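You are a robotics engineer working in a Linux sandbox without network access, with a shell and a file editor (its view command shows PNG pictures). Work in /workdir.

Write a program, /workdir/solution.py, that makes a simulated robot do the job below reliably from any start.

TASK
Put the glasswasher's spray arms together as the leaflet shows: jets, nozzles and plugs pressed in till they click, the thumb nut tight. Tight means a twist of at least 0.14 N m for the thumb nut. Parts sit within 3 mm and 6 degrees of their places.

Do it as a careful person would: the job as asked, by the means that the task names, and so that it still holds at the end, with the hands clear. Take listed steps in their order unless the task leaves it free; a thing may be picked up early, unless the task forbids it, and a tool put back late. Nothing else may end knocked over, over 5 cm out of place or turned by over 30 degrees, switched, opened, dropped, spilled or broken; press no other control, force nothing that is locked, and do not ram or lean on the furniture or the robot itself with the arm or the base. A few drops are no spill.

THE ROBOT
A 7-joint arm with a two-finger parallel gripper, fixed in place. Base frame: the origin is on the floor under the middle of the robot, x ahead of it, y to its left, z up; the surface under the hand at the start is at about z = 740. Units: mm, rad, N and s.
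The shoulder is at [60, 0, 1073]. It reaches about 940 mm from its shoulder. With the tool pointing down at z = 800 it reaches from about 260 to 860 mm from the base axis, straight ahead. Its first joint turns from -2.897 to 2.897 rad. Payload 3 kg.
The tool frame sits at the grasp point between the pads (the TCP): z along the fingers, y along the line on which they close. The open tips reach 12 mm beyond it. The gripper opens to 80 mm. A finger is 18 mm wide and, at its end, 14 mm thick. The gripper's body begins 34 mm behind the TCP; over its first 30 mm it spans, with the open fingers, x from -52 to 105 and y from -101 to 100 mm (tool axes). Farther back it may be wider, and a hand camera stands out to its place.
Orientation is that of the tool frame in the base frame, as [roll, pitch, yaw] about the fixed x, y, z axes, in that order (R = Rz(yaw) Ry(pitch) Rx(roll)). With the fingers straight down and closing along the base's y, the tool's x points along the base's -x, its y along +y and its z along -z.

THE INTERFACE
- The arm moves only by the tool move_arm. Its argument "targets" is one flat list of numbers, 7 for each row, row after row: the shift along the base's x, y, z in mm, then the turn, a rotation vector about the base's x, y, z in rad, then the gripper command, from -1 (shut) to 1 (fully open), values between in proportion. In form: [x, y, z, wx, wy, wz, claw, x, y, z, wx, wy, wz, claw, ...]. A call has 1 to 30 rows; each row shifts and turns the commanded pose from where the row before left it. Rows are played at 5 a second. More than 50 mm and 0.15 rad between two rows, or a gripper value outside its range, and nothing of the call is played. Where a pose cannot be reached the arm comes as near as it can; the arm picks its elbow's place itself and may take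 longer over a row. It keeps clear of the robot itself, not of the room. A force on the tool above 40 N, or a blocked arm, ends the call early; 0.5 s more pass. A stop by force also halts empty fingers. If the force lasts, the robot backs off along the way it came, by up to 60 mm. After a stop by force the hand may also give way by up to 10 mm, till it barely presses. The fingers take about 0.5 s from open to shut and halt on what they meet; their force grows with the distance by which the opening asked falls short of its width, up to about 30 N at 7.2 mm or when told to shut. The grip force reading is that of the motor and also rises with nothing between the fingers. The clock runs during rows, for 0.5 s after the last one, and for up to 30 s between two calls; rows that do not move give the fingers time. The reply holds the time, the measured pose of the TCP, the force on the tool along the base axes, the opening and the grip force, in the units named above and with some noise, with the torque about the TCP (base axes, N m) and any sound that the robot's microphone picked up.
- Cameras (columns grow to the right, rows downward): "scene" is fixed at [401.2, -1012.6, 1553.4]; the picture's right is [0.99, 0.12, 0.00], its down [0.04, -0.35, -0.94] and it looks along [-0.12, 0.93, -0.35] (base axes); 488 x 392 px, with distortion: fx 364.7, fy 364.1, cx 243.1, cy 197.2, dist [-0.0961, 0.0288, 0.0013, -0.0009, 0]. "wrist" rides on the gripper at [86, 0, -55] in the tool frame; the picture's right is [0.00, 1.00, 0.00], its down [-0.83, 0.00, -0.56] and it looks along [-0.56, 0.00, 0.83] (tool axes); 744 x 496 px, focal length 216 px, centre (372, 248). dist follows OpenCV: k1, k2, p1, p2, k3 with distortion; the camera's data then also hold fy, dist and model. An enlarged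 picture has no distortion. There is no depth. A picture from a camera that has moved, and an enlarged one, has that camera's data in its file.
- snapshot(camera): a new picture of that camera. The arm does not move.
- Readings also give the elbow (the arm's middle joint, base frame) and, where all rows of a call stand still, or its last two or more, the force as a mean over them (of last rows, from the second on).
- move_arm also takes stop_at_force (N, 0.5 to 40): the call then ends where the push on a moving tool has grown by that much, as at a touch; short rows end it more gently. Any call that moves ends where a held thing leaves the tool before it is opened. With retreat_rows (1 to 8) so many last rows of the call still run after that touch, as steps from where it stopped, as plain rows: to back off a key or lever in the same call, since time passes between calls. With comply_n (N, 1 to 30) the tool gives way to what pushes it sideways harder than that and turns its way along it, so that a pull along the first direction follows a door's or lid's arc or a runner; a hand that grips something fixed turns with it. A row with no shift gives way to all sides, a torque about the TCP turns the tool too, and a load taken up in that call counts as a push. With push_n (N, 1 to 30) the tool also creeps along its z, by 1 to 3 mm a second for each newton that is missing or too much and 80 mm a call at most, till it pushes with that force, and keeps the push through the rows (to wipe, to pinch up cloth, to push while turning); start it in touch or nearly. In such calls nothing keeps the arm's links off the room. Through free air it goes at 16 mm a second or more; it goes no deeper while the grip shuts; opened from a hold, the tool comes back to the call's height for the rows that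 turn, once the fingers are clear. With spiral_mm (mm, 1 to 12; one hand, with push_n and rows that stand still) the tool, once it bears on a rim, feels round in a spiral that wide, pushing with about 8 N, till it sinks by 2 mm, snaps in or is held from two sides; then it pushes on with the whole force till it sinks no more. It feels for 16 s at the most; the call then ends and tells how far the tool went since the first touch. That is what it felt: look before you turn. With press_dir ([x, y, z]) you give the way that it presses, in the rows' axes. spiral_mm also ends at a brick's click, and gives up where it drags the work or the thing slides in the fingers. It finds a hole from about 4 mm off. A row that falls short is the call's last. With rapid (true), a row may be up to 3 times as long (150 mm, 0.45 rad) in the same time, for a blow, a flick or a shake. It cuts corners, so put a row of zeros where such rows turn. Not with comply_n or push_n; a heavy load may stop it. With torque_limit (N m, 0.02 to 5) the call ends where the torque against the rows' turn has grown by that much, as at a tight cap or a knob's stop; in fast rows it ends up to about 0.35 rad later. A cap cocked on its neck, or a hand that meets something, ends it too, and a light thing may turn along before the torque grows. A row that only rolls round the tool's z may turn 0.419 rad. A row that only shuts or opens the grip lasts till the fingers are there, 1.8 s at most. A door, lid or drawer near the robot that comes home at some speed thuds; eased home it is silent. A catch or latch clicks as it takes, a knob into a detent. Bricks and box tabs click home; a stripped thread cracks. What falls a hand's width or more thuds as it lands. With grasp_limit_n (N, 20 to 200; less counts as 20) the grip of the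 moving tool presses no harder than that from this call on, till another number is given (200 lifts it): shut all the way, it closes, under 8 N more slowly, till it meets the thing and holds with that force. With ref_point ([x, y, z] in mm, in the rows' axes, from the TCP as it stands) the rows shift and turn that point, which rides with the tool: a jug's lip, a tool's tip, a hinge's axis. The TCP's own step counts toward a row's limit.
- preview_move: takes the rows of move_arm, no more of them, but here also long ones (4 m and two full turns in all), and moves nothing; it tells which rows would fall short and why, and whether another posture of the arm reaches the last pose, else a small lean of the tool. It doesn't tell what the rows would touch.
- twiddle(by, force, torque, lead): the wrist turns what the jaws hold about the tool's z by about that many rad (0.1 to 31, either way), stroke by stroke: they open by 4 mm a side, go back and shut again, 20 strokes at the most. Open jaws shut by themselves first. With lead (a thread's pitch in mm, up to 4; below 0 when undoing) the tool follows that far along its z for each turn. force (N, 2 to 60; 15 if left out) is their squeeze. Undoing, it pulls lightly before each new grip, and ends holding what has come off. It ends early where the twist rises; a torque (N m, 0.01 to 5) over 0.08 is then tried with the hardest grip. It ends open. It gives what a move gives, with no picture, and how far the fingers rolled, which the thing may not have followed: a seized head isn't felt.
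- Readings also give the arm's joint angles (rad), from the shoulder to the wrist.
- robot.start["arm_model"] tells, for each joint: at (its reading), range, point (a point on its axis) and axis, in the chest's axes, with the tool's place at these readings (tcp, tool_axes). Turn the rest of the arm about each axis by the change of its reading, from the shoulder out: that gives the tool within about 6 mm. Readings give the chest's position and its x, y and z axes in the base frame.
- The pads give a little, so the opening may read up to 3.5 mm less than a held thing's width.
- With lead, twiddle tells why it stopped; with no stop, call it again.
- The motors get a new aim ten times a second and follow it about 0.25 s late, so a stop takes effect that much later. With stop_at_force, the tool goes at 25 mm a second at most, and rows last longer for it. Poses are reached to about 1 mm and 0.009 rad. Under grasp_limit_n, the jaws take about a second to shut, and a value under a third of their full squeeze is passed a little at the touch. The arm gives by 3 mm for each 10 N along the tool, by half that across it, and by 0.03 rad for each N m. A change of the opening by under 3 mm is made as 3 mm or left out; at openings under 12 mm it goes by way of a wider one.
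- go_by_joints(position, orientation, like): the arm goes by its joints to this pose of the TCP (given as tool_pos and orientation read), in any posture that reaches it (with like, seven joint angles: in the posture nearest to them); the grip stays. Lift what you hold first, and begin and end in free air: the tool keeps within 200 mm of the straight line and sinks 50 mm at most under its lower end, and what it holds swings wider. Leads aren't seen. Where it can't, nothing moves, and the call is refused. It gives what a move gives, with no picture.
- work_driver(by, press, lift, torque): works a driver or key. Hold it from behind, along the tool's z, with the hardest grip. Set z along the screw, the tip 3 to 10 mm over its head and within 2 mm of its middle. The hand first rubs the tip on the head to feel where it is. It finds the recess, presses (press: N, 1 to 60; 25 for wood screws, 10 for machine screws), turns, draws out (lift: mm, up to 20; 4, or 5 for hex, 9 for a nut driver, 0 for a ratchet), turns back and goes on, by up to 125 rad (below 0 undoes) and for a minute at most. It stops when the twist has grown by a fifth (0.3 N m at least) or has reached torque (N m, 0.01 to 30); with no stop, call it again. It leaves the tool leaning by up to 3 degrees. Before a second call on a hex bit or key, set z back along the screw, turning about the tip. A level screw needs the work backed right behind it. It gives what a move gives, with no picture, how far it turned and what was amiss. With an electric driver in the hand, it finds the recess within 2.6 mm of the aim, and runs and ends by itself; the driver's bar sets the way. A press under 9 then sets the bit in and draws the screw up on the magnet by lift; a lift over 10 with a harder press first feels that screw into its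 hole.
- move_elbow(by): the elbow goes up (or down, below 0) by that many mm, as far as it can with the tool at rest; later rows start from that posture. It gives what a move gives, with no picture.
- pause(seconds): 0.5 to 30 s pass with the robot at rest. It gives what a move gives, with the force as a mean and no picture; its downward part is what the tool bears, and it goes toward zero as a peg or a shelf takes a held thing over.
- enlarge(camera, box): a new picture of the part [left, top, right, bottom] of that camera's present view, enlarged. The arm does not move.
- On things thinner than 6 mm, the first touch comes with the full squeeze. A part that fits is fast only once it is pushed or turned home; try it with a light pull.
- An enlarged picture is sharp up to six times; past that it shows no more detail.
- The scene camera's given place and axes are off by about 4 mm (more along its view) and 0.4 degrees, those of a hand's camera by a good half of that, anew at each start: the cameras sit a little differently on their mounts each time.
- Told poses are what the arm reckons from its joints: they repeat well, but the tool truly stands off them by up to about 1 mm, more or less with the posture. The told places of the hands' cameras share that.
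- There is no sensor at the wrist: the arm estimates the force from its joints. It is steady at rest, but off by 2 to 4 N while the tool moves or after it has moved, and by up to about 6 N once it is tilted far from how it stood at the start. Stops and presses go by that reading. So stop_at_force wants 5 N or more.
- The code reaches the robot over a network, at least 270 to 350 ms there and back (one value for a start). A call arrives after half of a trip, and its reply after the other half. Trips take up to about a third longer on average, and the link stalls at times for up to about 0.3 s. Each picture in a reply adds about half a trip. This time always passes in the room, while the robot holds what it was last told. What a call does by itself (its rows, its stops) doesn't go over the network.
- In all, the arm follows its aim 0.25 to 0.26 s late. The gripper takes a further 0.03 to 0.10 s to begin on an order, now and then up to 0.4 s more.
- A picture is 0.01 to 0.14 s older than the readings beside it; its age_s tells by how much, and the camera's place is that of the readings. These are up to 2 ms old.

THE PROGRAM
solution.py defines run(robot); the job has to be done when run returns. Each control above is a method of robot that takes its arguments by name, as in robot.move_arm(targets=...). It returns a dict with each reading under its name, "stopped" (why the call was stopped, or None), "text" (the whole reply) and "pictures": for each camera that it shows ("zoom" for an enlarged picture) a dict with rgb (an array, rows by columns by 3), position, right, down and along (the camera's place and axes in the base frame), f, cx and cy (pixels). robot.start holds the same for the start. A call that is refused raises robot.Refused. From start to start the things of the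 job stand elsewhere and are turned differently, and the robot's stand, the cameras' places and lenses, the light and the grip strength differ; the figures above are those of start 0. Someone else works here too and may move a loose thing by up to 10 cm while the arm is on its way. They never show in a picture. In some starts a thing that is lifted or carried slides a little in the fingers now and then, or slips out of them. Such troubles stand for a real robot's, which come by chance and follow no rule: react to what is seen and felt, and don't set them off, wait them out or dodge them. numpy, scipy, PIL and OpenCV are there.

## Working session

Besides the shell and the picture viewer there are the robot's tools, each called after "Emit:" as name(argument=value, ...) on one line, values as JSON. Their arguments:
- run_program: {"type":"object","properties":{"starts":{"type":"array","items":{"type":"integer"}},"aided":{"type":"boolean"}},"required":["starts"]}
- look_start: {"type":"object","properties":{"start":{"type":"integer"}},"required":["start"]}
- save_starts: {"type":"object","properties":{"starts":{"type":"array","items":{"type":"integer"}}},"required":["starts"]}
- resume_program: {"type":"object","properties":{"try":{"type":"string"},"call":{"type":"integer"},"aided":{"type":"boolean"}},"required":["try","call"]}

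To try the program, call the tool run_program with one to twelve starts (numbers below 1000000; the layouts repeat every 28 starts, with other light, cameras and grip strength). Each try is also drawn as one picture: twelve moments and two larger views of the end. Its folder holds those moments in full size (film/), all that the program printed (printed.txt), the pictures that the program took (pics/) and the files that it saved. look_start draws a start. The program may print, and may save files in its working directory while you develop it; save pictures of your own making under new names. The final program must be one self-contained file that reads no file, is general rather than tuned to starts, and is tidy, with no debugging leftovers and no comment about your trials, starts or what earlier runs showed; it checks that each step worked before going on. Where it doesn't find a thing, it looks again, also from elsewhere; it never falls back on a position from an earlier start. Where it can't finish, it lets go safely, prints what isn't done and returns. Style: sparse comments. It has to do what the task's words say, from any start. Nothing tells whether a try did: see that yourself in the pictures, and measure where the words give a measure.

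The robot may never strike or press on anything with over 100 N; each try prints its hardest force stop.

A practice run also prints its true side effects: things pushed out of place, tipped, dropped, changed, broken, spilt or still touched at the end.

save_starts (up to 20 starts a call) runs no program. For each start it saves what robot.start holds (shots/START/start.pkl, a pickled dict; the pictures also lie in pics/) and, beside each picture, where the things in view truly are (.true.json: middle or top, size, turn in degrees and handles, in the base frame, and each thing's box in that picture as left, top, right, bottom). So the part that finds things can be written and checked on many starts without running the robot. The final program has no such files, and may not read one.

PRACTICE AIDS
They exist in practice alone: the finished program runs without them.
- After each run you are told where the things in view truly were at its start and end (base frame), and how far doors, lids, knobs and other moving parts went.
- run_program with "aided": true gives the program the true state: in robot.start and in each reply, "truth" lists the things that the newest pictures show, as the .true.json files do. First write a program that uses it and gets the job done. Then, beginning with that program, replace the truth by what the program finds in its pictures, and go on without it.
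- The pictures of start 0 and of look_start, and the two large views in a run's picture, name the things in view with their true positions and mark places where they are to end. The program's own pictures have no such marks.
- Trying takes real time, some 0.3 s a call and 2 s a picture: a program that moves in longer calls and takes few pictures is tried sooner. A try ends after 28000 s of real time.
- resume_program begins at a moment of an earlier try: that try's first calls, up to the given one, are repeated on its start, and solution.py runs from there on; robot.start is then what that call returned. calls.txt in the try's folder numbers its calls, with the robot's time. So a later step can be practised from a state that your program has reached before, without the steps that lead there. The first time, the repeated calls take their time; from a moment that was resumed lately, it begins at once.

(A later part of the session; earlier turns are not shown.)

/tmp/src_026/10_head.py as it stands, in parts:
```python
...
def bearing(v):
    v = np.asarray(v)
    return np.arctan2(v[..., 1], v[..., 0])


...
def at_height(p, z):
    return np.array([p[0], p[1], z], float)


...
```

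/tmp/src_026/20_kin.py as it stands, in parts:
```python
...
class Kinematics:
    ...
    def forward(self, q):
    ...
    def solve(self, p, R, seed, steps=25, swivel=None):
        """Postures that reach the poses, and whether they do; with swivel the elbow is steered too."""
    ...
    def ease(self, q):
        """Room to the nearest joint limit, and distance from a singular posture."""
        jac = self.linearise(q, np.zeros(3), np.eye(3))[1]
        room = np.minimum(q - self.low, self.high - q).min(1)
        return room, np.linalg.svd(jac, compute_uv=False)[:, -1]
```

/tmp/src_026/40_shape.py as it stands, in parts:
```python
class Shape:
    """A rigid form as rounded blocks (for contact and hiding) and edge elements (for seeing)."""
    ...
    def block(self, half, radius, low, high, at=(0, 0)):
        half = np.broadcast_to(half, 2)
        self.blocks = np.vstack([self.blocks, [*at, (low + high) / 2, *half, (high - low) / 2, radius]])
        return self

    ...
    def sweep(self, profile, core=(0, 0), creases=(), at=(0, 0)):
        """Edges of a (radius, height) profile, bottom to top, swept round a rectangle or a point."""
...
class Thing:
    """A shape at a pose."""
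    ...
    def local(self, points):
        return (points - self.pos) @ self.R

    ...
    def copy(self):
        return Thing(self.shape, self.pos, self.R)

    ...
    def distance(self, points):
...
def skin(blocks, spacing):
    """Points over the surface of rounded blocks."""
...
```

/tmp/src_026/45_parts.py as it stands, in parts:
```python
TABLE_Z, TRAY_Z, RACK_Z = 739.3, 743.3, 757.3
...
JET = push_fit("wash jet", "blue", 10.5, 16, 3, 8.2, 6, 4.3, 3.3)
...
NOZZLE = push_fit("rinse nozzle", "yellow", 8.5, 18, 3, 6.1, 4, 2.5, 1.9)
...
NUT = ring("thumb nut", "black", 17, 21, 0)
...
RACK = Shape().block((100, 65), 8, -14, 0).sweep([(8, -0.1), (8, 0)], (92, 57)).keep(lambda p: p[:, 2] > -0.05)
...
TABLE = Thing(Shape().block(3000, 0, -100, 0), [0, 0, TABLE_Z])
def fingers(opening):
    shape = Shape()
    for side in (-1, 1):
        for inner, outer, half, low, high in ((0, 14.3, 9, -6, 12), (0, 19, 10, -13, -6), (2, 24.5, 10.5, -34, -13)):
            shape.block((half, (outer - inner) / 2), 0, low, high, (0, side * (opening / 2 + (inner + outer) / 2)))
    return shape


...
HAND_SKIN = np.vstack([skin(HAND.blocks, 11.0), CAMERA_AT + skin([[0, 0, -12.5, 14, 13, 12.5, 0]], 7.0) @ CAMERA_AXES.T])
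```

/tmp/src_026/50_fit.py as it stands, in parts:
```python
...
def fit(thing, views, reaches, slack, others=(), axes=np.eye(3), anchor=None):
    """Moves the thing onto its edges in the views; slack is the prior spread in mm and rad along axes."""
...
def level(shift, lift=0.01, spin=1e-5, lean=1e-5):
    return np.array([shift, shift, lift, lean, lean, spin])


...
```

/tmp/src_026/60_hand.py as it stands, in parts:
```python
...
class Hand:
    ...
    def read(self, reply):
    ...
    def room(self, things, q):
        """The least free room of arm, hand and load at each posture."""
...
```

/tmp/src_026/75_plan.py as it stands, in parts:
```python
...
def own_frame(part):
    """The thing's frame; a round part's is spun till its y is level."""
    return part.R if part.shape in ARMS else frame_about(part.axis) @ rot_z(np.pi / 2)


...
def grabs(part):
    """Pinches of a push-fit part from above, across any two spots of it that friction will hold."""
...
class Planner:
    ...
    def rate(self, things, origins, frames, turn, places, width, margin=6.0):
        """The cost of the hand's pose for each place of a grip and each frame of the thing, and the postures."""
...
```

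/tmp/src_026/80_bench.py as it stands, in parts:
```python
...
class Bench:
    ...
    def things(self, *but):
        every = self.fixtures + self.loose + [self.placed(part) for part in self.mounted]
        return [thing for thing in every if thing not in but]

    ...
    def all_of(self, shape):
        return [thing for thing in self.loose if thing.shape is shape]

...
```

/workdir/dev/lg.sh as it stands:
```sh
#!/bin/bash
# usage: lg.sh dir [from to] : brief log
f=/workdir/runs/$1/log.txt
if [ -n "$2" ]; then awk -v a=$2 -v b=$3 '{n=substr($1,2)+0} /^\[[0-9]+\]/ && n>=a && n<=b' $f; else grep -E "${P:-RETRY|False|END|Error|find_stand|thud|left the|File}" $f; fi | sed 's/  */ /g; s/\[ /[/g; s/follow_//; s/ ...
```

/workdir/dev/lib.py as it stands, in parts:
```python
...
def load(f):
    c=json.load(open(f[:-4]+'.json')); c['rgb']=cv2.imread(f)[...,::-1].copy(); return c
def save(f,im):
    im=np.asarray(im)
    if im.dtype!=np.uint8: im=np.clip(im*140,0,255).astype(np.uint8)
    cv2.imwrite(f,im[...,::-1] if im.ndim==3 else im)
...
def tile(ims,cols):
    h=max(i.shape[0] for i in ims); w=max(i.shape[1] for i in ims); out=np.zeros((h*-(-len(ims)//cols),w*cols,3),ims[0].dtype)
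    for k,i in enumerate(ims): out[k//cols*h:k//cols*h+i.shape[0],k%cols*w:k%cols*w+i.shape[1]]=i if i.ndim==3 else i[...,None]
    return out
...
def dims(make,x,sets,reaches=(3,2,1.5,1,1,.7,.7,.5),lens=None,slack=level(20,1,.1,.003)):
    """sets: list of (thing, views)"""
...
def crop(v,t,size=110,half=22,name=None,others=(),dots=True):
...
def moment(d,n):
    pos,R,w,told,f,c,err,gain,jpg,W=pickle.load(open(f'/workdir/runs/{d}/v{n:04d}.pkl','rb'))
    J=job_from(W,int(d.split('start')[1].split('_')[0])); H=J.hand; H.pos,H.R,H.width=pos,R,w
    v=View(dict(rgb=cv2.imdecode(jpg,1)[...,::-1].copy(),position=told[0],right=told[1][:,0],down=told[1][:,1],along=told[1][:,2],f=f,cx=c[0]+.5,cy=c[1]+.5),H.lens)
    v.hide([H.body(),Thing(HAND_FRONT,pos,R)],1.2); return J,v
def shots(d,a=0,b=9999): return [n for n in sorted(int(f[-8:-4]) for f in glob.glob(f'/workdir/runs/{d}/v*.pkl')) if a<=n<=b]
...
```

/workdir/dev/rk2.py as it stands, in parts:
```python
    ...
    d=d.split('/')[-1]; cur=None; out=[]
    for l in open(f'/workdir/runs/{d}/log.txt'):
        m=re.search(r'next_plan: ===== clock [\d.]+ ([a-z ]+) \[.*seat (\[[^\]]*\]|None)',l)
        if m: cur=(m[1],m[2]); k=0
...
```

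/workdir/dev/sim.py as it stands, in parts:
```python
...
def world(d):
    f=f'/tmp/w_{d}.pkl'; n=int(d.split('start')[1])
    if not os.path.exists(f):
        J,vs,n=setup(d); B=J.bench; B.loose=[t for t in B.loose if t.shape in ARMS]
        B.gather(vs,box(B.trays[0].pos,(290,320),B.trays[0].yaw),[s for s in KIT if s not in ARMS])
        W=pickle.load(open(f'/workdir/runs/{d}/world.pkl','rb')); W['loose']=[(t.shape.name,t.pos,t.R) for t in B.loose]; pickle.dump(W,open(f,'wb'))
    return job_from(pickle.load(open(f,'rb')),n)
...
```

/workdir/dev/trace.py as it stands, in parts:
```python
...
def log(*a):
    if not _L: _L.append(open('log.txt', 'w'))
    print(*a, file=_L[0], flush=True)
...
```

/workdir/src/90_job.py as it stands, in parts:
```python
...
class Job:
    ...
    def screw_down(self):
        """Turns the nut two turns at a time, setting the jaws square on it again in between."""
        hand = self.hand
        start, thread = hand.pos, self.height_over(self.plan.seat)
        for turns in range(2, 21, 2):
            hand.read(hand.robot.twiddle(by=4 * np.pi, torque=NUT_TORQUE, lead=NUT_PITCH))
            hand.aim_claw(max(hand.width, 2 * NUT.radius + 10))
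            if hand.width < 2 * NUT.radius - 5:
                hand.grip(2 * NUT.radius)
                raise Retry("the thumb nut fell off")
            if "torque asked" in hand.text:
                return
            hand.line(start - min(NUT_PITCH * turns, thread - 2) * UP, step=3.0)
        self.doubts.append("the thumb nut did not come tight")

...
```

View /workdir/pics/m.png

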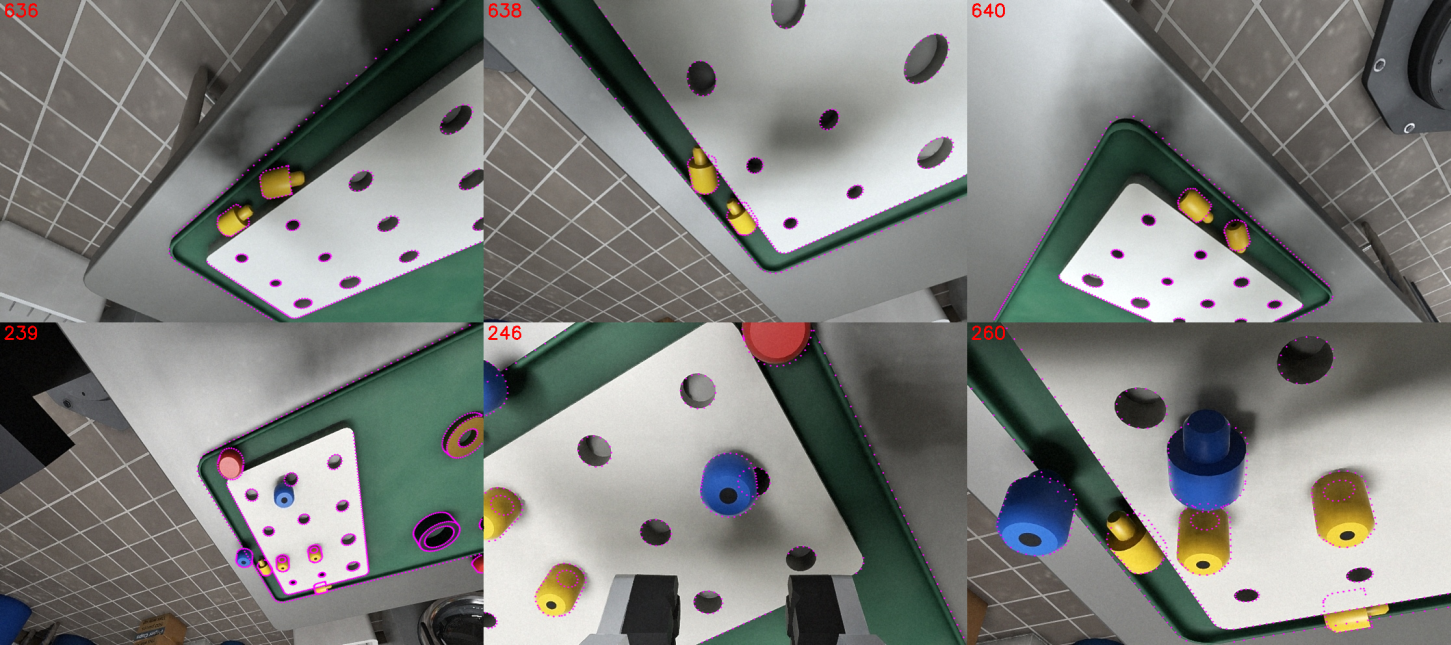

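```bash
cd /workdir && cat > /tmp/a.py <<'E'
exec(open('/workdir/dev/lib.py').read())
seen={}
for f in sorted(glob.glob('runs/0[12]*_start*/world.pkl')):
    d=f.split('/')[1]; s=int(d.split('start')[1])
    try: W=pickle.load(open(f,'rb'))
    except Exception: continue
    r=[t for t in W['fixtures'] if isinstance(t[0],str) and t[0]=='rack']
    if not r: continue
    seen.setdefault(s%28,{})[s]=(W,r[0])
for k in sorted(seen):
    if len(seen[k])>1:
        for s,(W,r) in seen[k].items():
            R=Thing(RACK,r[1],r[2])
            print(k,s,r[1][:2].round(0),round(float(np.degrees(R.yaw))),sorted(tuple(R.local(t[1]).round(0).astype(int).tolist()) for t in W['loose'] if t[0]=='rinse nozzle'))
E
python3 /tmp/a.py | head -40; cat dev/sim.py
```

```text
0 28 [632. 221.] -45 [(-36, -79, -4), (73, -80, -4), (110, -1, -5), (111, -47, -4)]
0 56 [632. 223.] -45 [(-36, -80, -4), (73, -80, -4), (110, -1, -4), (111, -47, -4)]
1 1 [553. 234.] -48 [(-16, -79, -5), (25, 0, 0), (73, -74, -5), (75, 0, 0)]
1 29 [551. 233.] -48 [(-16, -79, -4), (25, 0, 0), (73, -73, -4), (75, 0, 0)]
1 57 [552. 234.] -48 [(-17, -79, -4), (25, 0, 0), (73, -73, -5), (75, 0, 0)]
3 31 [598. 188.] -45 [(0, -75, -5), (74, -45, 0), (74, 0, 0), (84, -76, -4)]
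3 59 [598. 186.] -45 [(0, -75, -5), (75, -45, 0), (75, 0, 0), (84, -76, -4)]
4 4 [492. 153.] -45 [(-25, 2, 0), (25, 0, 0), (75, -45, 0), (75, 0, 0)]
4 32 [490. 151.] -45 [(-25, 3, 0), (25, 1, 0), (75, -44, 0), (75, 1, 0)]
4 60 [492. 152.] -45 [(-25, 2, 0), (25, 0, 0), (75, -45, 0), (75, 0, 0)]
5 33 [632. 292.] -45 [(-32, -78, 6), (25, 0, 0), (111, 8, -4), (115, -79, 6)]
5 61 [633. 293.] -45 [(-32, -78, 6), (25, 0, 0), (111, 8, -4), (115, -79, 5)]
6 34 [389. 556.] 0 [(25, -46, 0), (25, -1, 0), (75, -46, 0), (110, -60, -5)]
6 62 [389. 556.] 0 [(25, -45, 0), (25, 0, 0), (75, -45, 0), (111, -59, -4)]
7 35 [434. 501.] -2 [(8, -72, -4), (49, -73, -4), (75, 0, 0), (96, -73, -4)]
7 63 [433. 501.] -2 [(8, -72, -4), (49, -73, -4), (75, 0, 0), (96, -73, -5)]
8 36 [341. 556.] 0 [(7, -82, -1), (25, 0, 0), (75, 0, 0), (97, -76, -4)]
8 64 [340. 557.] 0 [(7, -82, -1), (25, 0, 0), (75, 0, 0), (97, -76, -4)]
9 37 [340. 456.] 0 [(25, -45, 0), (25, 0, 0), (28, -76, -5), (109, 0, -4)]
9 65 [339. 456.] 0 [(25, -45, 0), (25, 0, 0), (28, -76, -5), (110, -1, -5)]
20 20 [339. 505.] 0 [(-29, -74, 2), (20, -79, -5), (25, 0, 0), (75, -45, 0)]
20 48 [341. 506.] 0 [(-29, -74, 2), (20, -79, -5), (25, 0, 0), (75, -45, 0)]
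"""nominal offline run of the planner"""
import sys; sys.path.insert(0,'/workdir/dev')
import lib
from s1 import *
def tl(R): return round(np.degrees(np.arctan2(R[2, 0], -R[2, 2])))
def world(d):
    f=f'/tmp/w_{d}.pkl'; n=int(d.split('start')[1])
    if not os.path.exists(f):
        J,vs,n=setup(d); B=J.bench; B.loose=[t for t in B.loose if t.shape in ARMS]
        B.gather(vs,box(B.trays[0].pos,(290,320),B.trays[0].yaw),[s for s in KIT if s not in ARMS])
        W=pickle.load(open(f'/workdir/runs/{d}/world.pkl','rb')); W['loose']=[(t.shape.name,t.pos,t.R) for t in B.loose]; pickle.dump(W,open(f,'wb'))
    return job_from(pickle.load(open(f,'rb')),n)
def state(B):
    pk=lambda t:(next((k for k,v in SH.items() if v is t.shape),t.shape.blocks),t.pos,t.R)
    return dict(fixtures=[pk(t) for t in B.fixtures],loose=[pk(t) for t in B.loose],mounted=[pk(t) for t in B.mounted],stand=pk(B.stand),load=None,wanted={s.name:n for s,n in B.wanted.items()},q=B.hand.q,err=np.zeros(6),gain=np.ones(3))
def sim(d):
    J=world(d); B=J.bench; B.scan=lambda *a:None; out=[]; t0=time.time(); worst=0
    for shape in (BUSH, WASH_ARM, JET, PLUG, SPACER, RINSE_ARM, NOZZLE, WASHER, NUT):
        free=seats(shape); k=0
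        while free:
            t1=time.time(); k+=1
            try:
                if k>3*KIT[shape]+2: raise Retry('loop')
                p=J.next_plan(shape,free)
            except Retry as e:
                pickle.dump((state(B),[s.pos for s in free]),open(f'/tmp/f_{d}_{shape.name.split()[1]}.pkl','wb'))
                out.append(f'\n  FAIL {e} {[ds(t) for t in B.loose if t.shape is shape]} free {[s.pos[:2].round() for s in free]}\n ')
                B.loose=[t for t in B.loose if t.shape is not shape]
                for s in free: B.add_mounted(s)
                break
            worst=max(worst,time.time()-t1)
            part=p.part; B.loose.remove(part); t=round(np.degrees(np.arccos(np.clip(part.axis[2],-1,1))))
            a,b=tl(part.R@p.take_turn),tl(p.target.R@p.held.R.T); nm=part.shape.name.split()[1][:3]
            if p.seat:
                if shape is WASH_ARM: B.stand.R=rot_z(p.target.yaw)
                B.add_mounted(p.seat); free.remove(p.seat); B.wanted[shape]-=1
                out.append(f'{nm}:{p.cost:.1f}(t{t} {a}/{b} L{p.lift:.0f})' if p.cost>1.2 else nm[0])
            else:
                s=part.shape; T=p.target
                if s.profile and abs(T.axis[2])<.6: T=Thing(s,at_height(T.pos,s.radius+(TRAY_Z if distance_to(B.trays,at_height(T.pos,TABLE_Z+2),1.)<0 else TABLE_Z)),rot_z(bearing(T.axis))@rot([0,np.pi/2,0]))
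                B.loose.append(T); out.append(f'[{nm} t{t} aside{"" if p.grip.true else "G"}{"RACK" if T.axis[2]>.99 and s.profile else ""} {p.cost:.1f} {a}/{b}]')
    print(d[4:],f'{time.time()-t0:.0f}s max {worst:.0f}s',' '.join(out),flush=True)
if __name__=='__main__':
    for d in sys.argv[1:]: sim(d)
```

```bash
cd /workdir && ls runs | grep -E "start(7|35|63)$"; cat > /tmp/a.py <<'E'
exec(open('/workdir/dev/lib.py').read())
J,v=moment('026_start63',640); B=J.bench; C=J.chooser
print('tray in rack',B.rack.local(B.trays[0].pos), B.rack.local(B.trays[0].world([[0,-166.8,0],[0,166.8,0]])))
for p in B.all_of(NOZZLE):
    print(B.rack.local(p.pos),B.rack.R.T@p.axis)
    gs=grabs(p); print(len(gs))
    n=0
    for g in gs:
        if not len(g.places): continue
        c,q=C.planner.rate(B.things(p),p.pos,own_frame(p)@g.spins,g.turn,g.places,g.width)
        if np.isfinite(c).any(): n+=1; print(' ok',g.cost,c.min(),g.width)
    print('yaws',sorted(set(round(float(np.degrees(bearing(B.rack.R.T@own_frame(p)@g.turn[:,1])))%180) for g in gs)))
E
python3 /tmp/a.py
```

```text
021_start35
026_start63
tray in rack [  0.27  80.52 -17.99] [[  0.32 -86.28 -18.02]
 [  0.21 247.32 -17.95]]
[ 48.75 -73.15  -5.14] [ 1.   -0.06 -0.  ]
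224
yaws [2, 8, 14, 20, 26, 32, 38, 44, 50, 56, 62, 68, 74, 86, 98, 104, 110, 116, 122, 128, 134, 140, 146, 152, 158, 164, 170, 176]
[  7.84 -72.11  -5.19] [ 0.88 -0.48 -0.02]
224
yaws [2, 8, 14, 20, 26, 32, 38, 44, 50, 62, 74, 80, 86, 92, 98, 104, 110, 116, 122, 128, 134, 140, 146, 152, 158, 164, 170, 176]
```

```bash
cd /workdir && cat > /tmp/nut.py <<'E'
exec(open('/workdir/dev/lib.py').read())
import re
def nutsets():
    sets=[]
    for d in sorted(glob.glob('/workdir/runs/02[456]_start*')):
        L=open(d+'/log.txt').read().split('\n'); d=d.split('/')[-1]
        for l in L:
            if 'next_plan: ==' in l and 'thumb nut' in l:
                n=int(l[1:l.index(']')]); ns=shots(d,n+1,n+6)[:2]
                ms=[moment(d,k) for k in ns]
                if len(ms)==2 and ms[1][0].bench.all_of(NUT):
                    sets.append((d,ms[1][0].bench.all_of(NUT)[0],[m[1] for m in ms],ms[1][0]))
                break
    return sets
if __name__=='__main__':
    sets=nutsets(); print(len(sets))
    def make(rs,rt,h,b):
        return Shape(1.5).block(rs,rs,0,h).sweep([(rs,0),(rs,h-b),(rt,h)],creases=[2])
    S=[(Thing(NUT,at_height(t.pos,TRAY_Z if t.pos[2]>742 else TABLE_Z)),vs) for d,t,vs,J in sets]
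    x=dims(make,[16.8,16,21.5,2],S,slack=level(20,.3,.1,.003))
    ims=[]
    for (t,vs) in S[:8]:
        ims+=[crop(v,t,260,26) for v in vs]
    save('/workdir/pics/m.png',tile(ims,6))
    for rough in (0,):
        print([round(fit(t.copy(),vs,(5,3,2,1.5,1,1),level(5,.7)).support,2) for t,vs in S])
        print([round(fit(Thing(NUT,t.pos),vs,(5,3,2,1.5,1,1),level(5,.7)).support,2) for t,vs in S])
E
python3 /tmp/nut.py
```

```text
17
make {'rs': 17.34, 'rt': 16.04, 'h': 20.75, 'b': 2.78} sd [0.03 0.02 0.05 0.26] med 0.135 [array([441.35, 729.91, 743.32]), array([418.5 , 712.7 , 743.25]), array([393.29, 658.25, 743.81])] 
[np.float32(0.81), np.float32(0.9), np.float32(0.89), np.float32(0.85), np.float32(0.89), np.float32(0.89), np.float32(0.88), np.float32(0.91), np.float32(0.75), np.float32(0.89), np.float32(0.85), np.float32(0.92), np.float32(0.88), np.float32(0.84), np.float32(0.89), np.float32(0.94), np.float32(0.94)]
[np.float32(0.68), np.float32(0.61), np.float32(0.65), np.float32(0.69), np.float32(0.66), np.float32(0.68), np.float32(0.64), np.float32(0.58), np.float32(0.56), np.float32(0.67), np.float32(0.6), np.float32(0.57), np.float32(0.56), np.float32(0.56), np.float32(0.59), np.float32(0.62), np.float32(0.68)]
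```

View /workdir/pics/m.png

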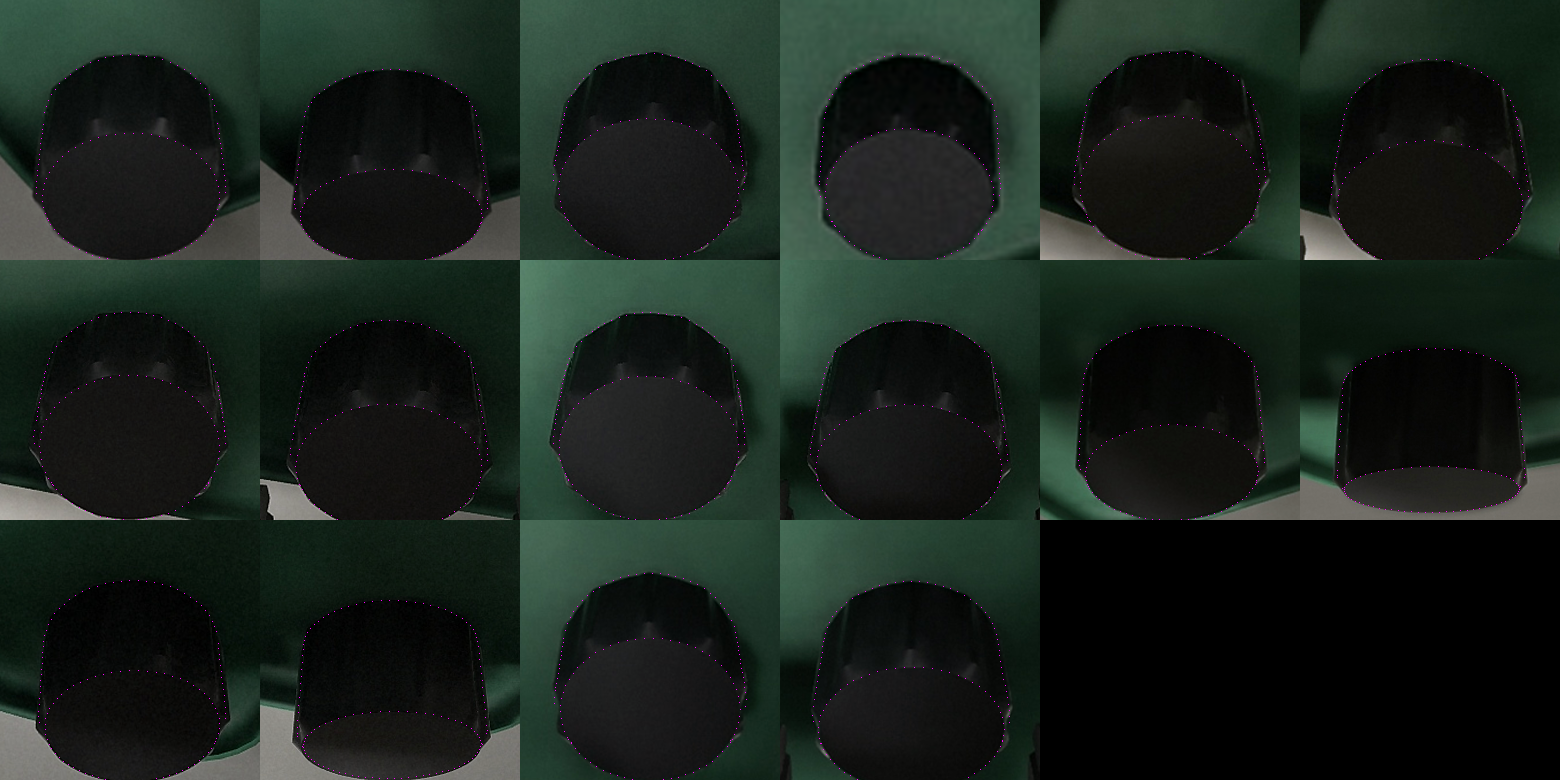

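```bash
cd /workdir && for s in 56 57 59 60 61 62 64; do echo "== $s"; grep -n -E "above 40|40 N|blocked" runs/026_start$s/log.txt runs/026_start$s/full.txt | cut -c1-200 | head -4; awk '{ if (match($0,/F\[[^]]*\]/)) { s=substr($0,RSTART+2,RLENGTH-3); n=split(s,a," "); f=sqrt(a[1]^2+a[2]^2+a[3]^2); if (f>31) print $0 } }' runs/026_start$s/full.txt | cut -c1-170; P="RETRY|False|END" W=150 dev/lg.sh 026_start$s | awk '{n=substr($1,2)+0} n<670' | head -12; done
```

```text
== 56
END clock 1539.6 cpu 142
== 57
[434] RETRY in set_down: the part slipped out | [157.2 619.4 784.7] w0.0 None
END clock 1450.4 cpu 119
== 59
[519] 898.2 [481.9 459.  866.7] F[-1.6 -6.7 30.3] M[-0.01  0.23  0.16] w0.0 
[380] RETRY in take: the part slipped out | [746. 265.1 825.2] w0.0 stopped in row 3: the held thing left the tool; the commanded pose is now the meas
[504] press_home: False nozzle [-0. -65.] 
END clock 1398.6 cpu 101
== 60
runs/026_start60/log.txt:102:[235] read: [387.8 377.  819.5] F[-2.  -7.7  0.4] w19.6 the force on the tool passed its limit at 40 N (the readings are from   
runs/026_start60/log.txt:103:[235] RETRY in bring: stopped on the way | [387.8 377.  819.5] w19.6 the force on the tool passed its limit at 40 N (the readings are from after the stop); the commanded p
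runs/026_start60/log.txt:279:[679] screw_down: clock: 1366.3 | tool_pos: [385.7, 485.9, 875.0] | orientation: [-3.112, 0.046, -1.824] | force: [0.3, 0.0, 0.9] | mean force: [0.31, -0.03, 0.85] | momen
[550] 1003.8 [388.4 420.5 867.2] F[-0.7 -5.4 34.1] M[ 0.17 -0.09  0.  ] w0.0 
[148] RETRY in bring: no free way | [483.8 293.8 829. ] w19.6 None
[148] RETRY in bring: no free way | [483.8 293.8 829. ] w19.6 None
[235] RETRY in bring: stopped on the way | [387.8 377. 819.5] w19.6 the force on the tool passed its limit at 40 N (the readings are from after the st
[371] RETRY in take: no free way | [418.8 391.8 843.3] w30.4 None
END clock 1372.2 cpu 108
== 61
runs/026_start61/log.txt:213:[521] read: [300.  537.4 755.3] F[ 2.5 -0.7 -1.2] w22.7 stopped in row 1: the force on the tool passed its limit at 40 N (the   
END clock 1646.5 cpu 138
== 62
END clock 1285.5 cpu 93
== 64
[449] 835.7 [ 29.1 576.3 866.9] F[ 4.8 -6.5 31.7] M[-0.05 -0.06  0.1 ] w0.0 
[458] RETRY in take: the grip missed | [350.5 474.2 764. ] w15.7 None
[464] loose: False d[0. 0. 0.] a0.0 s0.92 
[473] RETRY in take: the part is not where it was | [386.7 560.2 886.3] w31.7 None
END clock 1448.0 cpu 96
```

```bash
cd /workdir && W=200 dev/lg.sh 026_start60 136 160 | head -12;  W=200 dev/lg.sh 026_start60 222 245; sed -n '/^\[23[0-9]\]/p' runs/026_start60/full.txt | cut -c1-130; sed -n '232,238p' runs/026_start60/calls.txt | cut -c1-150;  W=200 dev/lg.sh 026_start60 368 376; echo; W=200 dev/lg.sh 026_start61 500 525; sed -n '/^\[51[6-9]\]/p;/^\[52[0-3]\]/p' runs/026_start61/full.txt | cut -c1-130; echo; W=200 dev/lg.sh 026_start59 478 522; cat runs/026_start59/printed.txt | cut -c1-300 | head
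```

```text
[137] read: [426.6 485.9 835.7] F[-2.6 -3.4 17.7] w0.0 [heard: snap] 
[139] press_home: True jet [40. 0.] 
[139] next_plan: clock 266.5 jet [485.5 284.1 754. ] t89 s0.97 cost 3.02 w21 tilts -5/84 held [-9. 0. 12.] lift 3.0 seat [-106. 0.] at [281. 490. 808.] 
[142] loose: True d[0.38 -0.06 0.16] a1.8 s0.95 
[144] loose: True d[-0.03 -0.07 -0.22] a1.3 s0.96 
[148] take: w19.6 
[148] RETRY in bring: no free way | [483.8 293.8 829. ] w19.6 None
[148] RETRY in bring: no free way | [483.8 293.8 829. ] w19.6 None
[151] load: d[-0.06 0.91 -0.08] r-0.0 s0.92 
[223] scan: [355.96 309.43 753.51] 70 new: [jet [353.3 313.4 749.8] t91 s0.94] gone: [] 
[223] next_plan: clock 428.5 jet [353.3 313.4 749.8] t91 s0.94 cost 1.65 w21 tilts -15/76 held [-9. 0. 11.] lift 3.0 seat [106. 0.] at [493. 485. 807.] 
[228] loose: True d[0. 0.15 -0.14] a0.6 s0.97 
[230] loose: True d[-0.25 0.17 -0.39] a0.2 s0.95 
[234] take: w19.6 
[235] read: [387.8 377. 819.5] F[-2. -7.7 0.4] w19.6 the force on the tool passed its limit at 40 N (the readings are from 
[235] RETRY in bring: stopped on the way | [387.8 377. 819.5] w19.6 the force on the tool passed its limit at 40 N (the readings are from after the stop); the commanded pose is now the measured one
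[239] load: d[-3.26 0.88 -0.62] r-0.7 s1.00 
[239] stand: True d[-0.31 0.03 -0.42] r[0.04 0.06 -0.55] s0.91 
[242] load: d[-3.32 0.94 -0.73] r-0.7 s1.00 
[242] stand: True d[-0.01 0.04 0.1 ] r[0.09 -0.03 0.09] s0.93 
[244] lower_in: True (0, 0) height -0.6 F[0.2 3.2 4.2] 
[231] 447.6 [363.6 308.1 757.6] F[-1.1 -0.8 -0.2] M[ 0.2  -0.07  0.03] w26.4 
[232] 448.7 [363.7 307.7 757.6] F[-1.5 -0.8 -0.5] M[ 0.22 -0.04  0.  ] w19.6 
[233] 450.3 [363.3 307.9 771.4] F[ 0.2  0.2 -2.5] M[0.04 0.19 0.03] w19.6 
[234] 451.7 [363.5 308.2 822.2] F[-0.1 -1.6 -1.1] M[ 0.16  0.08 -0.06] w19.6 
[235] 456.0 [387.8 377.  819.5] F[-2.  -7.7  0.4] M[0.86 0.16 0.26] w19.6 the force on the tool passed its limit a
[236] 457.9 [387.7 378.3 914.6] F[-1.2 -1.  -4.3] M[-0.17  0.13 -0.03] w19.6 
[237] 461.2 [494.3 476.3 914.8] F[0.6 2.6 1.1] M[-0.2  -0.08  0.25] w19.6 
[238] 463.9 [494.6 476.1 867.6] F[0.6 1.5 1. ] M[-0.18 -0.09  0.05] w19.6 
232 448.7 s move_arm
233 450.3 s move_arm
234 451.7 s move_arm
235 456.0 s go_by_joints
236 457.9 s move_arm
237 461.2 s go_by_joints
238 463.9 s move_arm
[371] scan: [355.63 308.95 751.3 ] 70 new: [plug [360.2 305.8 751.4] t91 s0.93] gone: [] 
[371] next_plan: clock 711.6 plug [360.2 305.8 751.4] t91 s0.93 cost 1.36 w24 tilts -31/60 held [-9. 0. 13.] lift 3.0 seat [-139. 0.] at [249. 490. 807.] 
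[371] RETRY in take: no free way | [418.8 391.8 843.3] w30.4 None
[373] next_plan: clock 716.2 plug [360.2 305.8 751.4] t91 s0.93 cost 1.47 w24 tilts -15/76 held [-9. 0. 11.] lift 3.0 seat [-139. 0.] at [249. 490. 807.] 

[504] next_plan: clock 890.5 nozzle [554.9 260.8 762.9] t159 s0.94 cost 2.08 w17 tilts 27/-25 held [-1. 0. 4.] lift 0.8 seat None at [297. 536. 752.] (7s)
[507] loose: True d[0.68 -0.84 0.04] a0.3 s0.94 
[509] loose: True d[-0.13 0.07 0. ] a0.8 s0.91 
[513] take: w15.8 
[518] load: d[-0.21 1.73 -1.18] r4.9 s0.88 
[521] read: [300. 537.4 755.3] F[2.5 -0.7 -1.2] w22.7 stopped in row 1: the force on the tool passed its limit at 40 N (the 
[516] 922.0 [299.4 535.9 822. ] F[ 1.1 -0.3 -1.1] M[-0.07  0.1  -0.1 ] w15.8 
[517] 924.6 [299.2 535.8 778.4] F[-0.2 -0.1 -1.5] M[-0.08  0.22  0.13] w15.8 
[519] 926.8 [299.6 537.5 766.3] F[ 0.5 -1.8  0.5] M[ 0.06  0.23 -0.05] w15.8 
[520] 929.3 [299.5 537.7 755.4] F[-0.4 -1.6  1.9] M[ 0.16  0.15 -0.01] w15.8 
[521] 930.3 [300.  537.4 755.3] F[ 2.5 -0.7 -1.2] M[ 0.05  0.39 -0.06] w22.7 stopped in row 1: the force on the tool 
[522] 931.7 [300.  537.5 775.5] F[ 1.8 -1.1 -0.3] M[0.06 0.42 0.07] w22.8 
[523] 932.9 [299.5 537.4 810.7] F[ 1.8 -0.2 -2.6] M[-0.05  0.45  0.02] w22.8 

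[479] load: d[-0.65 1.21 -0.94] r1.1 s0.99 
[479] stand: True d[0.22 0.14 -0.51] r[-0.06 -0.02 -0.06] s0.70 
[481] read: [471.3 461.2 856.4] F[-1.4 0.8 2.1] w15.6 TOUCH
[482] read: [471.6 461.4 855.7] F[-0.4 -0.1 2.9] w15.6 TOUCH
[482] lower_in: True (0, 0) height -0.9 F[-0.4 -0.1 2.9] 
[489] stand: True d[-0.39 1.7 -0.13] r[0.05 -0.07 1.05] s0.68 
[489] seated: True nozzle [479.2 462.1 844.7] t0 s0.97 d[0.13 -0.02 1.2 ] 
[504] press_home: False nozzle [-0. -65.] 
[506] stand: True d[-0.05 -0.26 0.12] r[-0.06 0.16 0.32] s0.69 
[506] seated: True nozzle [479.6 462.3 845.5] t0 s0.96 d[-0.02 0.3 1.77] 
[519] read: [481.9 459. 866.7] F[-1.6 -6.7 30.3] w0.0 [heard: snap] 
[521] press_home: True nozzle [-0. -65.] 
[521] next_plan: clock 901.2 nozzle [545.1 132.7 752.8] t90 s0.95 cost 1.46 w27 tilts 17/17 held [-4. 5. 9.] lift 0.8 seat None at [346. 410. 748.] (4s)
The spray arms are assembled.
```

```bash
cd /workdir && cat > /tmp/a.py <<'E'
exec(open('/workdir/dev/lib.py').read())
d='026_start60'
J,v=moment(d,230); H=J.hand; B=J.bench; arm=H.arm
J2,v2=moment(d,239); 
print(H.q,J2.hand.q,H.pos,J2.hand.pos)
q0,_=arm.solve(np.array([[363.5,308.2,822.2]]),H.R[None],H.q)
for z in (867.6,914.8):
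  q1,_=arm.solve(np.array([[494.3,476.3,z]]),J2.hand.R[None],J2.hand.q)
  qs=np.linspace(q0[0],q1[0],17); p,R,joints,_=arm.forward(qs); H.load=J2.hand.load; H.claw=-1;H.width=19.6
  things=[t for t in B.things() if t not in B.all_of(JET)]
  print(np.c_[p,H.room(things,qs),joints[:,5],arm.ease(qs)[1],R[:,:,2]])
E
python3 /tmp/a.py; ls runs/026_start60/film; sed -n '225,240p' runs/026_start60/calls.txt
```

```text
[ 0.75  0.34  0.04  2.51  0.62  0.41 -2.4 ] [0.54 0.59 0.08 2.04 1.91 1.07 0.47] [363.5 307.9 781.3] [494.6 476.1 867.6]
[[ 363.5   308.2   822.2    30.    324.4   255.27 1037.32    0.31   -0.21    0.14   -0.97]
 [ 365.92  314.13  819.74   30.    333.42  259.33 1035.49    0.32   -0.25    0.18   -0.95]
 [ 368.34  321.25  817.74   30.    342.47  263.17 1033.53    0.32   -0.28    0.22   -0.93]
 [ 370.96  329.54  816.28   30.    351.53  266.79 1031.44    0.33   -0.31    0.27   -0.91]
 [ 373.98  338.92  815.42   30.    360.62  270.18 1029.22    0.34   -0.33    0.33   -0.88]
 [ 377.59  349.29  815.25   30.    369.73  273.34 1026.88    0.35   -0.35    0.39   -0.85]
 [ 381.97  360.52  815.82   30.    378.84  276.27 1024.41    0.36   -0.36    0.45   -0.82]
 [ 387.29  372.45  817.19   30.    387.97  278.96 1021.83    0.37   -0.37    0.51   -0.78]
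 [ 393.7   384.91  819.4    28.08  397.09  281.41 1019.13    0.38   -0.36    0.57   -0.73]
 [ 401.33  397.69  822.47   30.    406.21  283.61 1016.33    0.39   -0.35    0.64   -0.68]
 [ 410.28  410.57  826.42   30.    415.33  285.56 1013.41    0.4    -0.34    0.7    -0.63]
 [ 420.63  423.33  831.26   29.22  424.44  287.25 1010.4     0.4    -0.31    0.76   -0.57]
 [ 432.44  435.7   836.96   22.03  433.52  288.69 1007.28    0.41   -0.28    0.81   -0.51]
 [ 445.73  447.44  843.5    18.67  442.59  289.86 1004.08    0.42   -0.24    0.86   -0.45]
 [ 460.5   458.28  850.84   21.69  451.64  290.76 1000.78    0.43   -0.19    0.9    -0.38]
 [ 476.71  467.99  858.9    29.23  460.65  291.39  997.39    0.44   -0.14    0.94   -0.31]
 [ 494.3   476.3   867.6    30.    469.62  291.75  993.92    0.44   -0.08    0.97   -0.24]]
[[ 363.5   308.2   822.2    30.    324.4   255.27 1037.32    0.31   -0.21    0.14   -0.97]
 [ 366.38  314.47  822.08   30.    332.93  259.01 1037.52    0.31   -0.24    0.18   -0.95]
 [ 369.28  321.87  822.47   30.    341.49  262.57 1037.69    0.32   -0.27    0.23   -0.94]
 [ 372.4   330.35  823.45   30.    350.09  265.93 1037.84    0.33   -0.3     0.28   -0.91]
 [ 375.91  339.85  825.1    30.    358.72  269.1  1037.96    0.34   -0.32    0.33   -0.89]
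 [ 379.98  350.27  827.49   30.    367.38  272.07 1038.05    0.35   -0.33    0.39   -0.86]
 [ 384.76  361.49  830.69   30.    376.07  274.83 1038.13    0.36   -0.34    0.45   -0.82]
 [ 390.4   373.35  834.77   30.    384.79  277.39 1038.19    0.37   -0.34    0.52   -0.78]
 [ 397.04  385.69  839.78   30.    393.53  279.74 1038.22    0.37   -0.34    0.58   -0.74]
 [ 404.78  398.32  845.75   30.    402.28  281.87 1038.24    0.38   -0.33    0.64   -0.69]
 [ 413.7   411.03  852.71   30.    411.06  283.79 1038.24    0.39   -0.31    0.7    -0.64]
 [ 423.89  423.61  860.67   30.    419.85  285.48 1038.23    0.4    -0.29    0.76   -0.58]
 [ 435.37  435.82  869.64   30.    428.65  286.95 1038.2     0.41   -0.26    0.81   -0.52]
 [ 448.18  447.43  879.58   30.    437.46  288.18 1038.16    0.42   -0.22    0.86   -0.46]
 [ 462.29  458.2   890.45   30.    446.28  289.19 1038.11    0.43   -0.18    0.9    -0.39]
 [ 477.69  467.9   902.22   30.    455.1   289.96 1038.05    0.43   -0.13    0.94   -0.32]
 [ 494.3   476.3   914.8    30.    463.91  290.48 1037.98    0.44   -0.08    0.97   -0.24]]
00_0s.png
01_66s.png
02_110s.png
03_163s.png
04_224s.png
05_310s.png
06_481s.png
07_664s.png
08_868s.png
09_1015s.png
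10_1185s.png
11_1372s.png
225 436.6 s go_by_joints
226 439.4 s move_arm
227 440.4 s move_arm
228 440.6 s enlarge
229 444.2 s move_arm
230 444.5 s enlarge
231 447.6 s move_arm
232 448.7 s move_arm
233 450.3 s move_arm
234 451.7 s move_arm
235 456.0 s go_by_joints
236 457.9 s move_arm
237 461.2 s go_by_joints
238 463.9 s move_arm
239 464.2 s enlarge
240 465.7 s move_arm
```

```bash
cd /workdir && cat >> /tmp/a.py <<'E'
print('----')
q1,_=arm.solve(np.array([[494.3,476.3,867.6]]),J2.hand.R[None],J2.hand.q)
qs=np.linspace(q0[0],q1[0],17); p,R,joints,_=arm.forward(qs)
tips=skin(fingers(19.6).blocks,9.)
for k in range(6,17):
    out=[]
    for nm,pr in (('hand',HAND_SKIN),('tips',tips),('load',H.load.world(skin(H.load.shape.blocks,5.)))):
        w=p[k]+pr@R[k].T
        dd=[(t.distance(w).min(),getattr(t.shape,'name','table' if t is TABLE else 'x'),pr[t.distance(w).argmin()]) for t in things]
        b=min(dd,key=lambda x:x[0]); out.append(f'{nm} {b[0]:.0f} {b[1]} {b[2].round()}')
    print(p[k].round(),out,'lowest',(p[k]+HAND_SKIN@R[k].T)[:,2].min().round())
print(B.stand.pos,np.degrees(B.stand.yaw),[ (m.shape.name,m.pos[0]) for m in B.mounted])
E
python3 /tmp/a.py | sed -n '/----/,$p'; grep -A3 -B1 "^\[235\]" runs/026_start60/log.txt | cut -c1-250; cat runs/026_start60/printed.txt | cut -c1-300
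```

```text
----
[382. 361. 816.] ['hand 36 x [ 19. -99. -34.]', 'tips 52 table [  9. -24.  12.]', 'load 59 table [ 5. -5. 17.]'] lowest 786.0
[387. 372. 817.] ['hand 30 x [  10. -101.  -34.]', 'tips 53 table [  9. -24.  12.]', 'load 58 hub [-7. -2. 21.]'] lowest 780.0
[394. 385. 819.] ['hand 28 x [ -10. -101.  -34.]', 'tips 55 table [ -9. -24.  12.]', 'load 54 hub [-7. -5. 20.]'] lowest 776.0
[401. 398. 822.] ['hand 32 x [-19. -99. -34.]', 'tips 49 wash arm [-9. 24. 12.]', 'load 52 wash arm [-15.   4.  17.]'] lowest 772.0
[410. 411. 826.] ['hand 32 table [-19. -99. -34.]', 'tips 41 wash arm [-9. 24. 12.]', 'load 40 wash arm [-7.  5. 20.]'] lowest 771.0
[421. 423. 831.] ['hand 35 table [-19. -99. -34.]', 'tips 32 wash jet [-9. 24. 12.]', 'load 29 wash arm [-7.  5. 20.]'] lowest 774.0
[432. 436. 837.] ['hand 43 table [-19. -99. -34.]', 'tips 30 wash arm [-9. 10. 12.]', 'load 22 wash arm [-7.  2. 21.]'] lowest 782.0
[446. 447. 844.] ['hand 56 table [-19. -99. -34.]', 'tips 26 wash arm [ -9. -17.  12.]', 'load 18 wash arm [-17.   0.  17.]'] lowest 795.0
[461. 458. 851.] ['hand 58 wash arm [-52.  30. -44.]', 'tips 23 wash jet [ -9. -24.  12.]', 'load 22 wash arm [-18.  -3.  16.]'] lowest 811.0
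[477. 468. 859.] ['hand 53 wash arm [-52.  30. -44.]', 'tips 29 wash jet [ -9. -24.  12.]', 'load 30 wash arm [-18.  -3.  16.]'] lowest 819.0
[494. 476. 868.] ['hand 47 wash arm [-52.  30. -44.]', 'tips 47 wash jet [ -9. -24.  12.]', 'load 40 wash arm [-18.  -3.  16.]'] lowest 828.0
[387.52 486.89 738.92] -1.0819380331630146 [('hub', np.float64(0.0)), ('bearing bush', np.float64(0.0)), ('wash arm', np.float64(0.0)), ('wash jet', np.float64(-40.0)), ('wash jet', np.float64(40.0)), ('wash jet', np.float64(-73.0))]
[234] take: w19.6 
[235] read: [387.8 377.  819.5] F[-2.  -7.7  0.4] w19.6 the force on the tool passed its limit at 40 N (the readings are from   
[235] RETRY in bring: stopped on the way | [387.8 377.  819.5] w19.6 the force on the tool passed its limit at 40 N (the readings are from after the stop); the commanded pose is now the measured one
[239] look_past_load: d[-3.26  0.88 -0.62] r-0.7 s1.00 
[239] follow_stand: True d[-0.31  0.03 -0.42] r[ 0.04  0.06 -0.55] s0.91 
[242] look_past_load: d[-3.32  0.94 -0.73] r-0.7 s1.00 
The spray arms are assembled.
```

```bash
cd /workdir && sed -n '/^\[49[0-9]\]/p;/^\[50[0-9]\]/p;/^\[51[0-9]\]/p' runs/026_start59/full.txt | cut -c1-100; grep -h "snap" runs/026_start*/log.txt -A1 | grep -E "snap|press_home" | sed 's/  */ /g' | awk '/snap/{f=$0; sub(/.*F\[/,"",f); sub(/\].*/,"",f)} /press_home/{print $4,$5,$6,$7,$8,$9, "|", f}' | grep nozzle | sort | cut -c1-70
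```

```text
[490] 862.1 [479.6 462.1 878.4] F[-0.1  0.1 -1.2] M[-0.18 -0.37  0.13] w0.0 
[491] 863.5 [478.6 462.1 874.7] F[-0.5  0.7  0.7] M[-0.2  -0.36  0.17] w0.0 
[492] 864.7 [479.  461.6 873.3] F[-1.4 -1.2  4.8] M[-0.27 -0.33  0.21] w0.0 
[493] 865.9 [479.1 460.8 872. ] F[-1.6 -3.   7.6] M[-0.27 -0.37  0.21] w0.0 
[494] 867.1 [478.9 460.9 871.7] F[-1.5 -3.3  9.8] M[-0.27 -0.36  0.21] w0.0 
[495] 868.2 [479.3 460.5 871.2] F[-1.4 -2.2 12.7] M[-0.24 -0.35  0.21] w0.0 
[496] 869.5 [479.2 460.5 870.7] F[-1.  -3.9 14.7] M[-0.26 -0.39  0.19] w0.0 
[497] 870.6 [479.7 460.2 870.1] F[-1.3 -2.7 16.5] M[-0.25 -0.41  0.21] w0.0 
[498] 871.9 [480.  460.1 869.6] F[-1.8 -5.7 20.2] M[-0.25 -0.43  0.21] w0.0 
[499] 873.0 [479.9 460.1 869.2] F[-1.3 -4.1 21.3] M[-0.21 -0.4   0.15] w0.0 
[500] 874.2 [480.1 459.8 868.7] F[-1.4 -4.8 24.9] M[-0.26 -0.39  0.16] w0.0 
[501] 875.4 [480.2 459.3 868. ] F[-2.5 -5.7 28.5] M[-0.23 -0.34  0.12] w0.0 
[502] 876.6 [480.1 458.9 867.5] F[-1.5 -6.1 30.3] M[-0.25 -0.44  0.14] w0.0 
[503] 878.2 [479.  459.2 868.7] F[-0.3 -0.4 13. ] M[-0.12 -0.27  0.1 ] w0.0 
[504] 879.4 [476.2 457.9 901.3] F[ 0.5  0.6 -1.5] M[-0.27 -0.08  0.  ] w0.0 
[505] 881.1 [478.8 462.4 904.9] F[ 1.6  0.2 -1.5] M[-0.14 -0.02 -0.03] w0.0 
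[507] 883.7 [479.8 461.5 878.4] F[ 0.5  0.  -0.4] M[-0.01  0.09  0.01] w0.0 
[508] 885.1 [479.6 462.5 874.7] F[ 0.   0.1 -0.4] M[-0.07 -0.03  0.1 ] w0.0 
[509] 886.3 [479.9 462.2 873.8] F[-0.5 -1.4  2.4] M[-0.08 -0.01  0.12] w0.0 
[510] 887.5 [480.  461.3 872. ] F[-0.2 -3.   4.7] M[-0.09  0.08  0.16] w0.0 
[511] 888.7 [480.1 461.3 871.2] F[ 0.  -2.5  8.4] M[-0.09  0.2   0.19] w0.0 
[512] 889.9 [480.6 461.3 871.1] F[ 0.1 -2.8 10.1] M[-0.07  0.21  0.19] w0.0 
[513] 891.1 [481.  460.9 870.1] F[ 0.4 -3.5 14. ] M[-0.05  0.2   0.18] w0.0 
[514] 892.3 [481.  460.6 869.6] F[ 0.4 -4.2 16.2] M[-0.02  0.22  0.18] w0.0 
[515] 893.5 [481.2 460.4 869.1] F[-0.2 -5.1 20.1] M[-0.04  0.23  0.2 ] w0.0 
[516] 894.6 [481.6 460.1 868.7] F[-1.3 -5.8 22.4] M[-0.03  0.27  0.18] w0.0 
[517] 895.9 [481.6 459.6 867.9] F[-0.4 -6.1 24.8] M[-0.02  0.18  0.2 ] w0.0 
[518] 897.0 [481.8 459.3 867.5] F[-1.4 -6.7 27.5] M[0.   0.29 0.17] w0.0 
[519] 898.2 [481.9 459.  866.7] F[-1.6 -6.7 30.3] M[-0.01  0.23  0.16] w0.0 
rinse nozzle [ -0. -125.]  |  0.6 -4. 22.5
rinse nozzle [ -0. -125.]  |  1.8 -1.7 14.9
rinse nozzle [ -0. -125.]  |  2.8 -2.7 13.3
rinse nozzle [ -0. -125.]  |  3.4 -2.8 22.5
rinse nozzle [ -0. -125.]  |  3.6 -3.5 22. 
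rinse nozzle [ -0. -125.]  | -0.1 -6.4 23.8
rinse nozzle [ -0. -125.]  | -0.7 -3.8 22.5
rinse nozzle [ -0. -65.]  |  0.8 -2.4 12.5
rinse nozzle [ -0. -65.]  |  1.1 -2.1 17. 
rinse nozzle [ -0. -65.]  |  1.3 -2. 13.4
rinse nozzle [ -0. -65.]  |  1.4 -2. 13.1
rinse nozzle [ -0. -65.]  |  1.7 -3.8 26.3
rinse nozzle [ -0. -65.]  |  2.6 -3. 22.3
rinse nozzle [ -0. -65.]  | -0.1 -3.6 27.9
rinse nozzle [ -0. -65.]  | -1.6 -6.7 30.3
rinse nozzle [ 0. 125.]  |  0.7 4.2 12.3
rinse nozzle [ 0. 125.]  |  1.2 2.6 16. 
rinse nozzle [ 0. 125.]  |  1.7 3.3 12.8
rinse nozzle [ 0. 125.]  | -1.3 1.6 13.8
rinse nozzle [ 0. 125.]  | -1.8 0.7 13.4
rinse nozzle [ 0. 125.]  | -1.9 1.6 13.2
rinse nozzle [ 0. 125.]  | -2. 0.9 13.3
rinse nozzle [ 0. 65.]  |  0.4 0.5 16.6
rinse nozzle [ 0. 65.]  | -0.6 -0.9 14.6
rinse nozzle [ 0. 65.]  | -0.8 2. 11.3
rinse nozzle [ 0. 65.]  | -1.1 -0.3 14.2
rinse nozzle [ 0. 65.]  | -1.2 0.6 12.8
rinse nozzle [ 0. 65.]  | -1.2 1.4 15.6
rinse nozzle [ 0. 65.]  | -1.7 0.1 15.7
rinse nozzle [ 0. 65.]  | -2.3 -0.5 19.1
```

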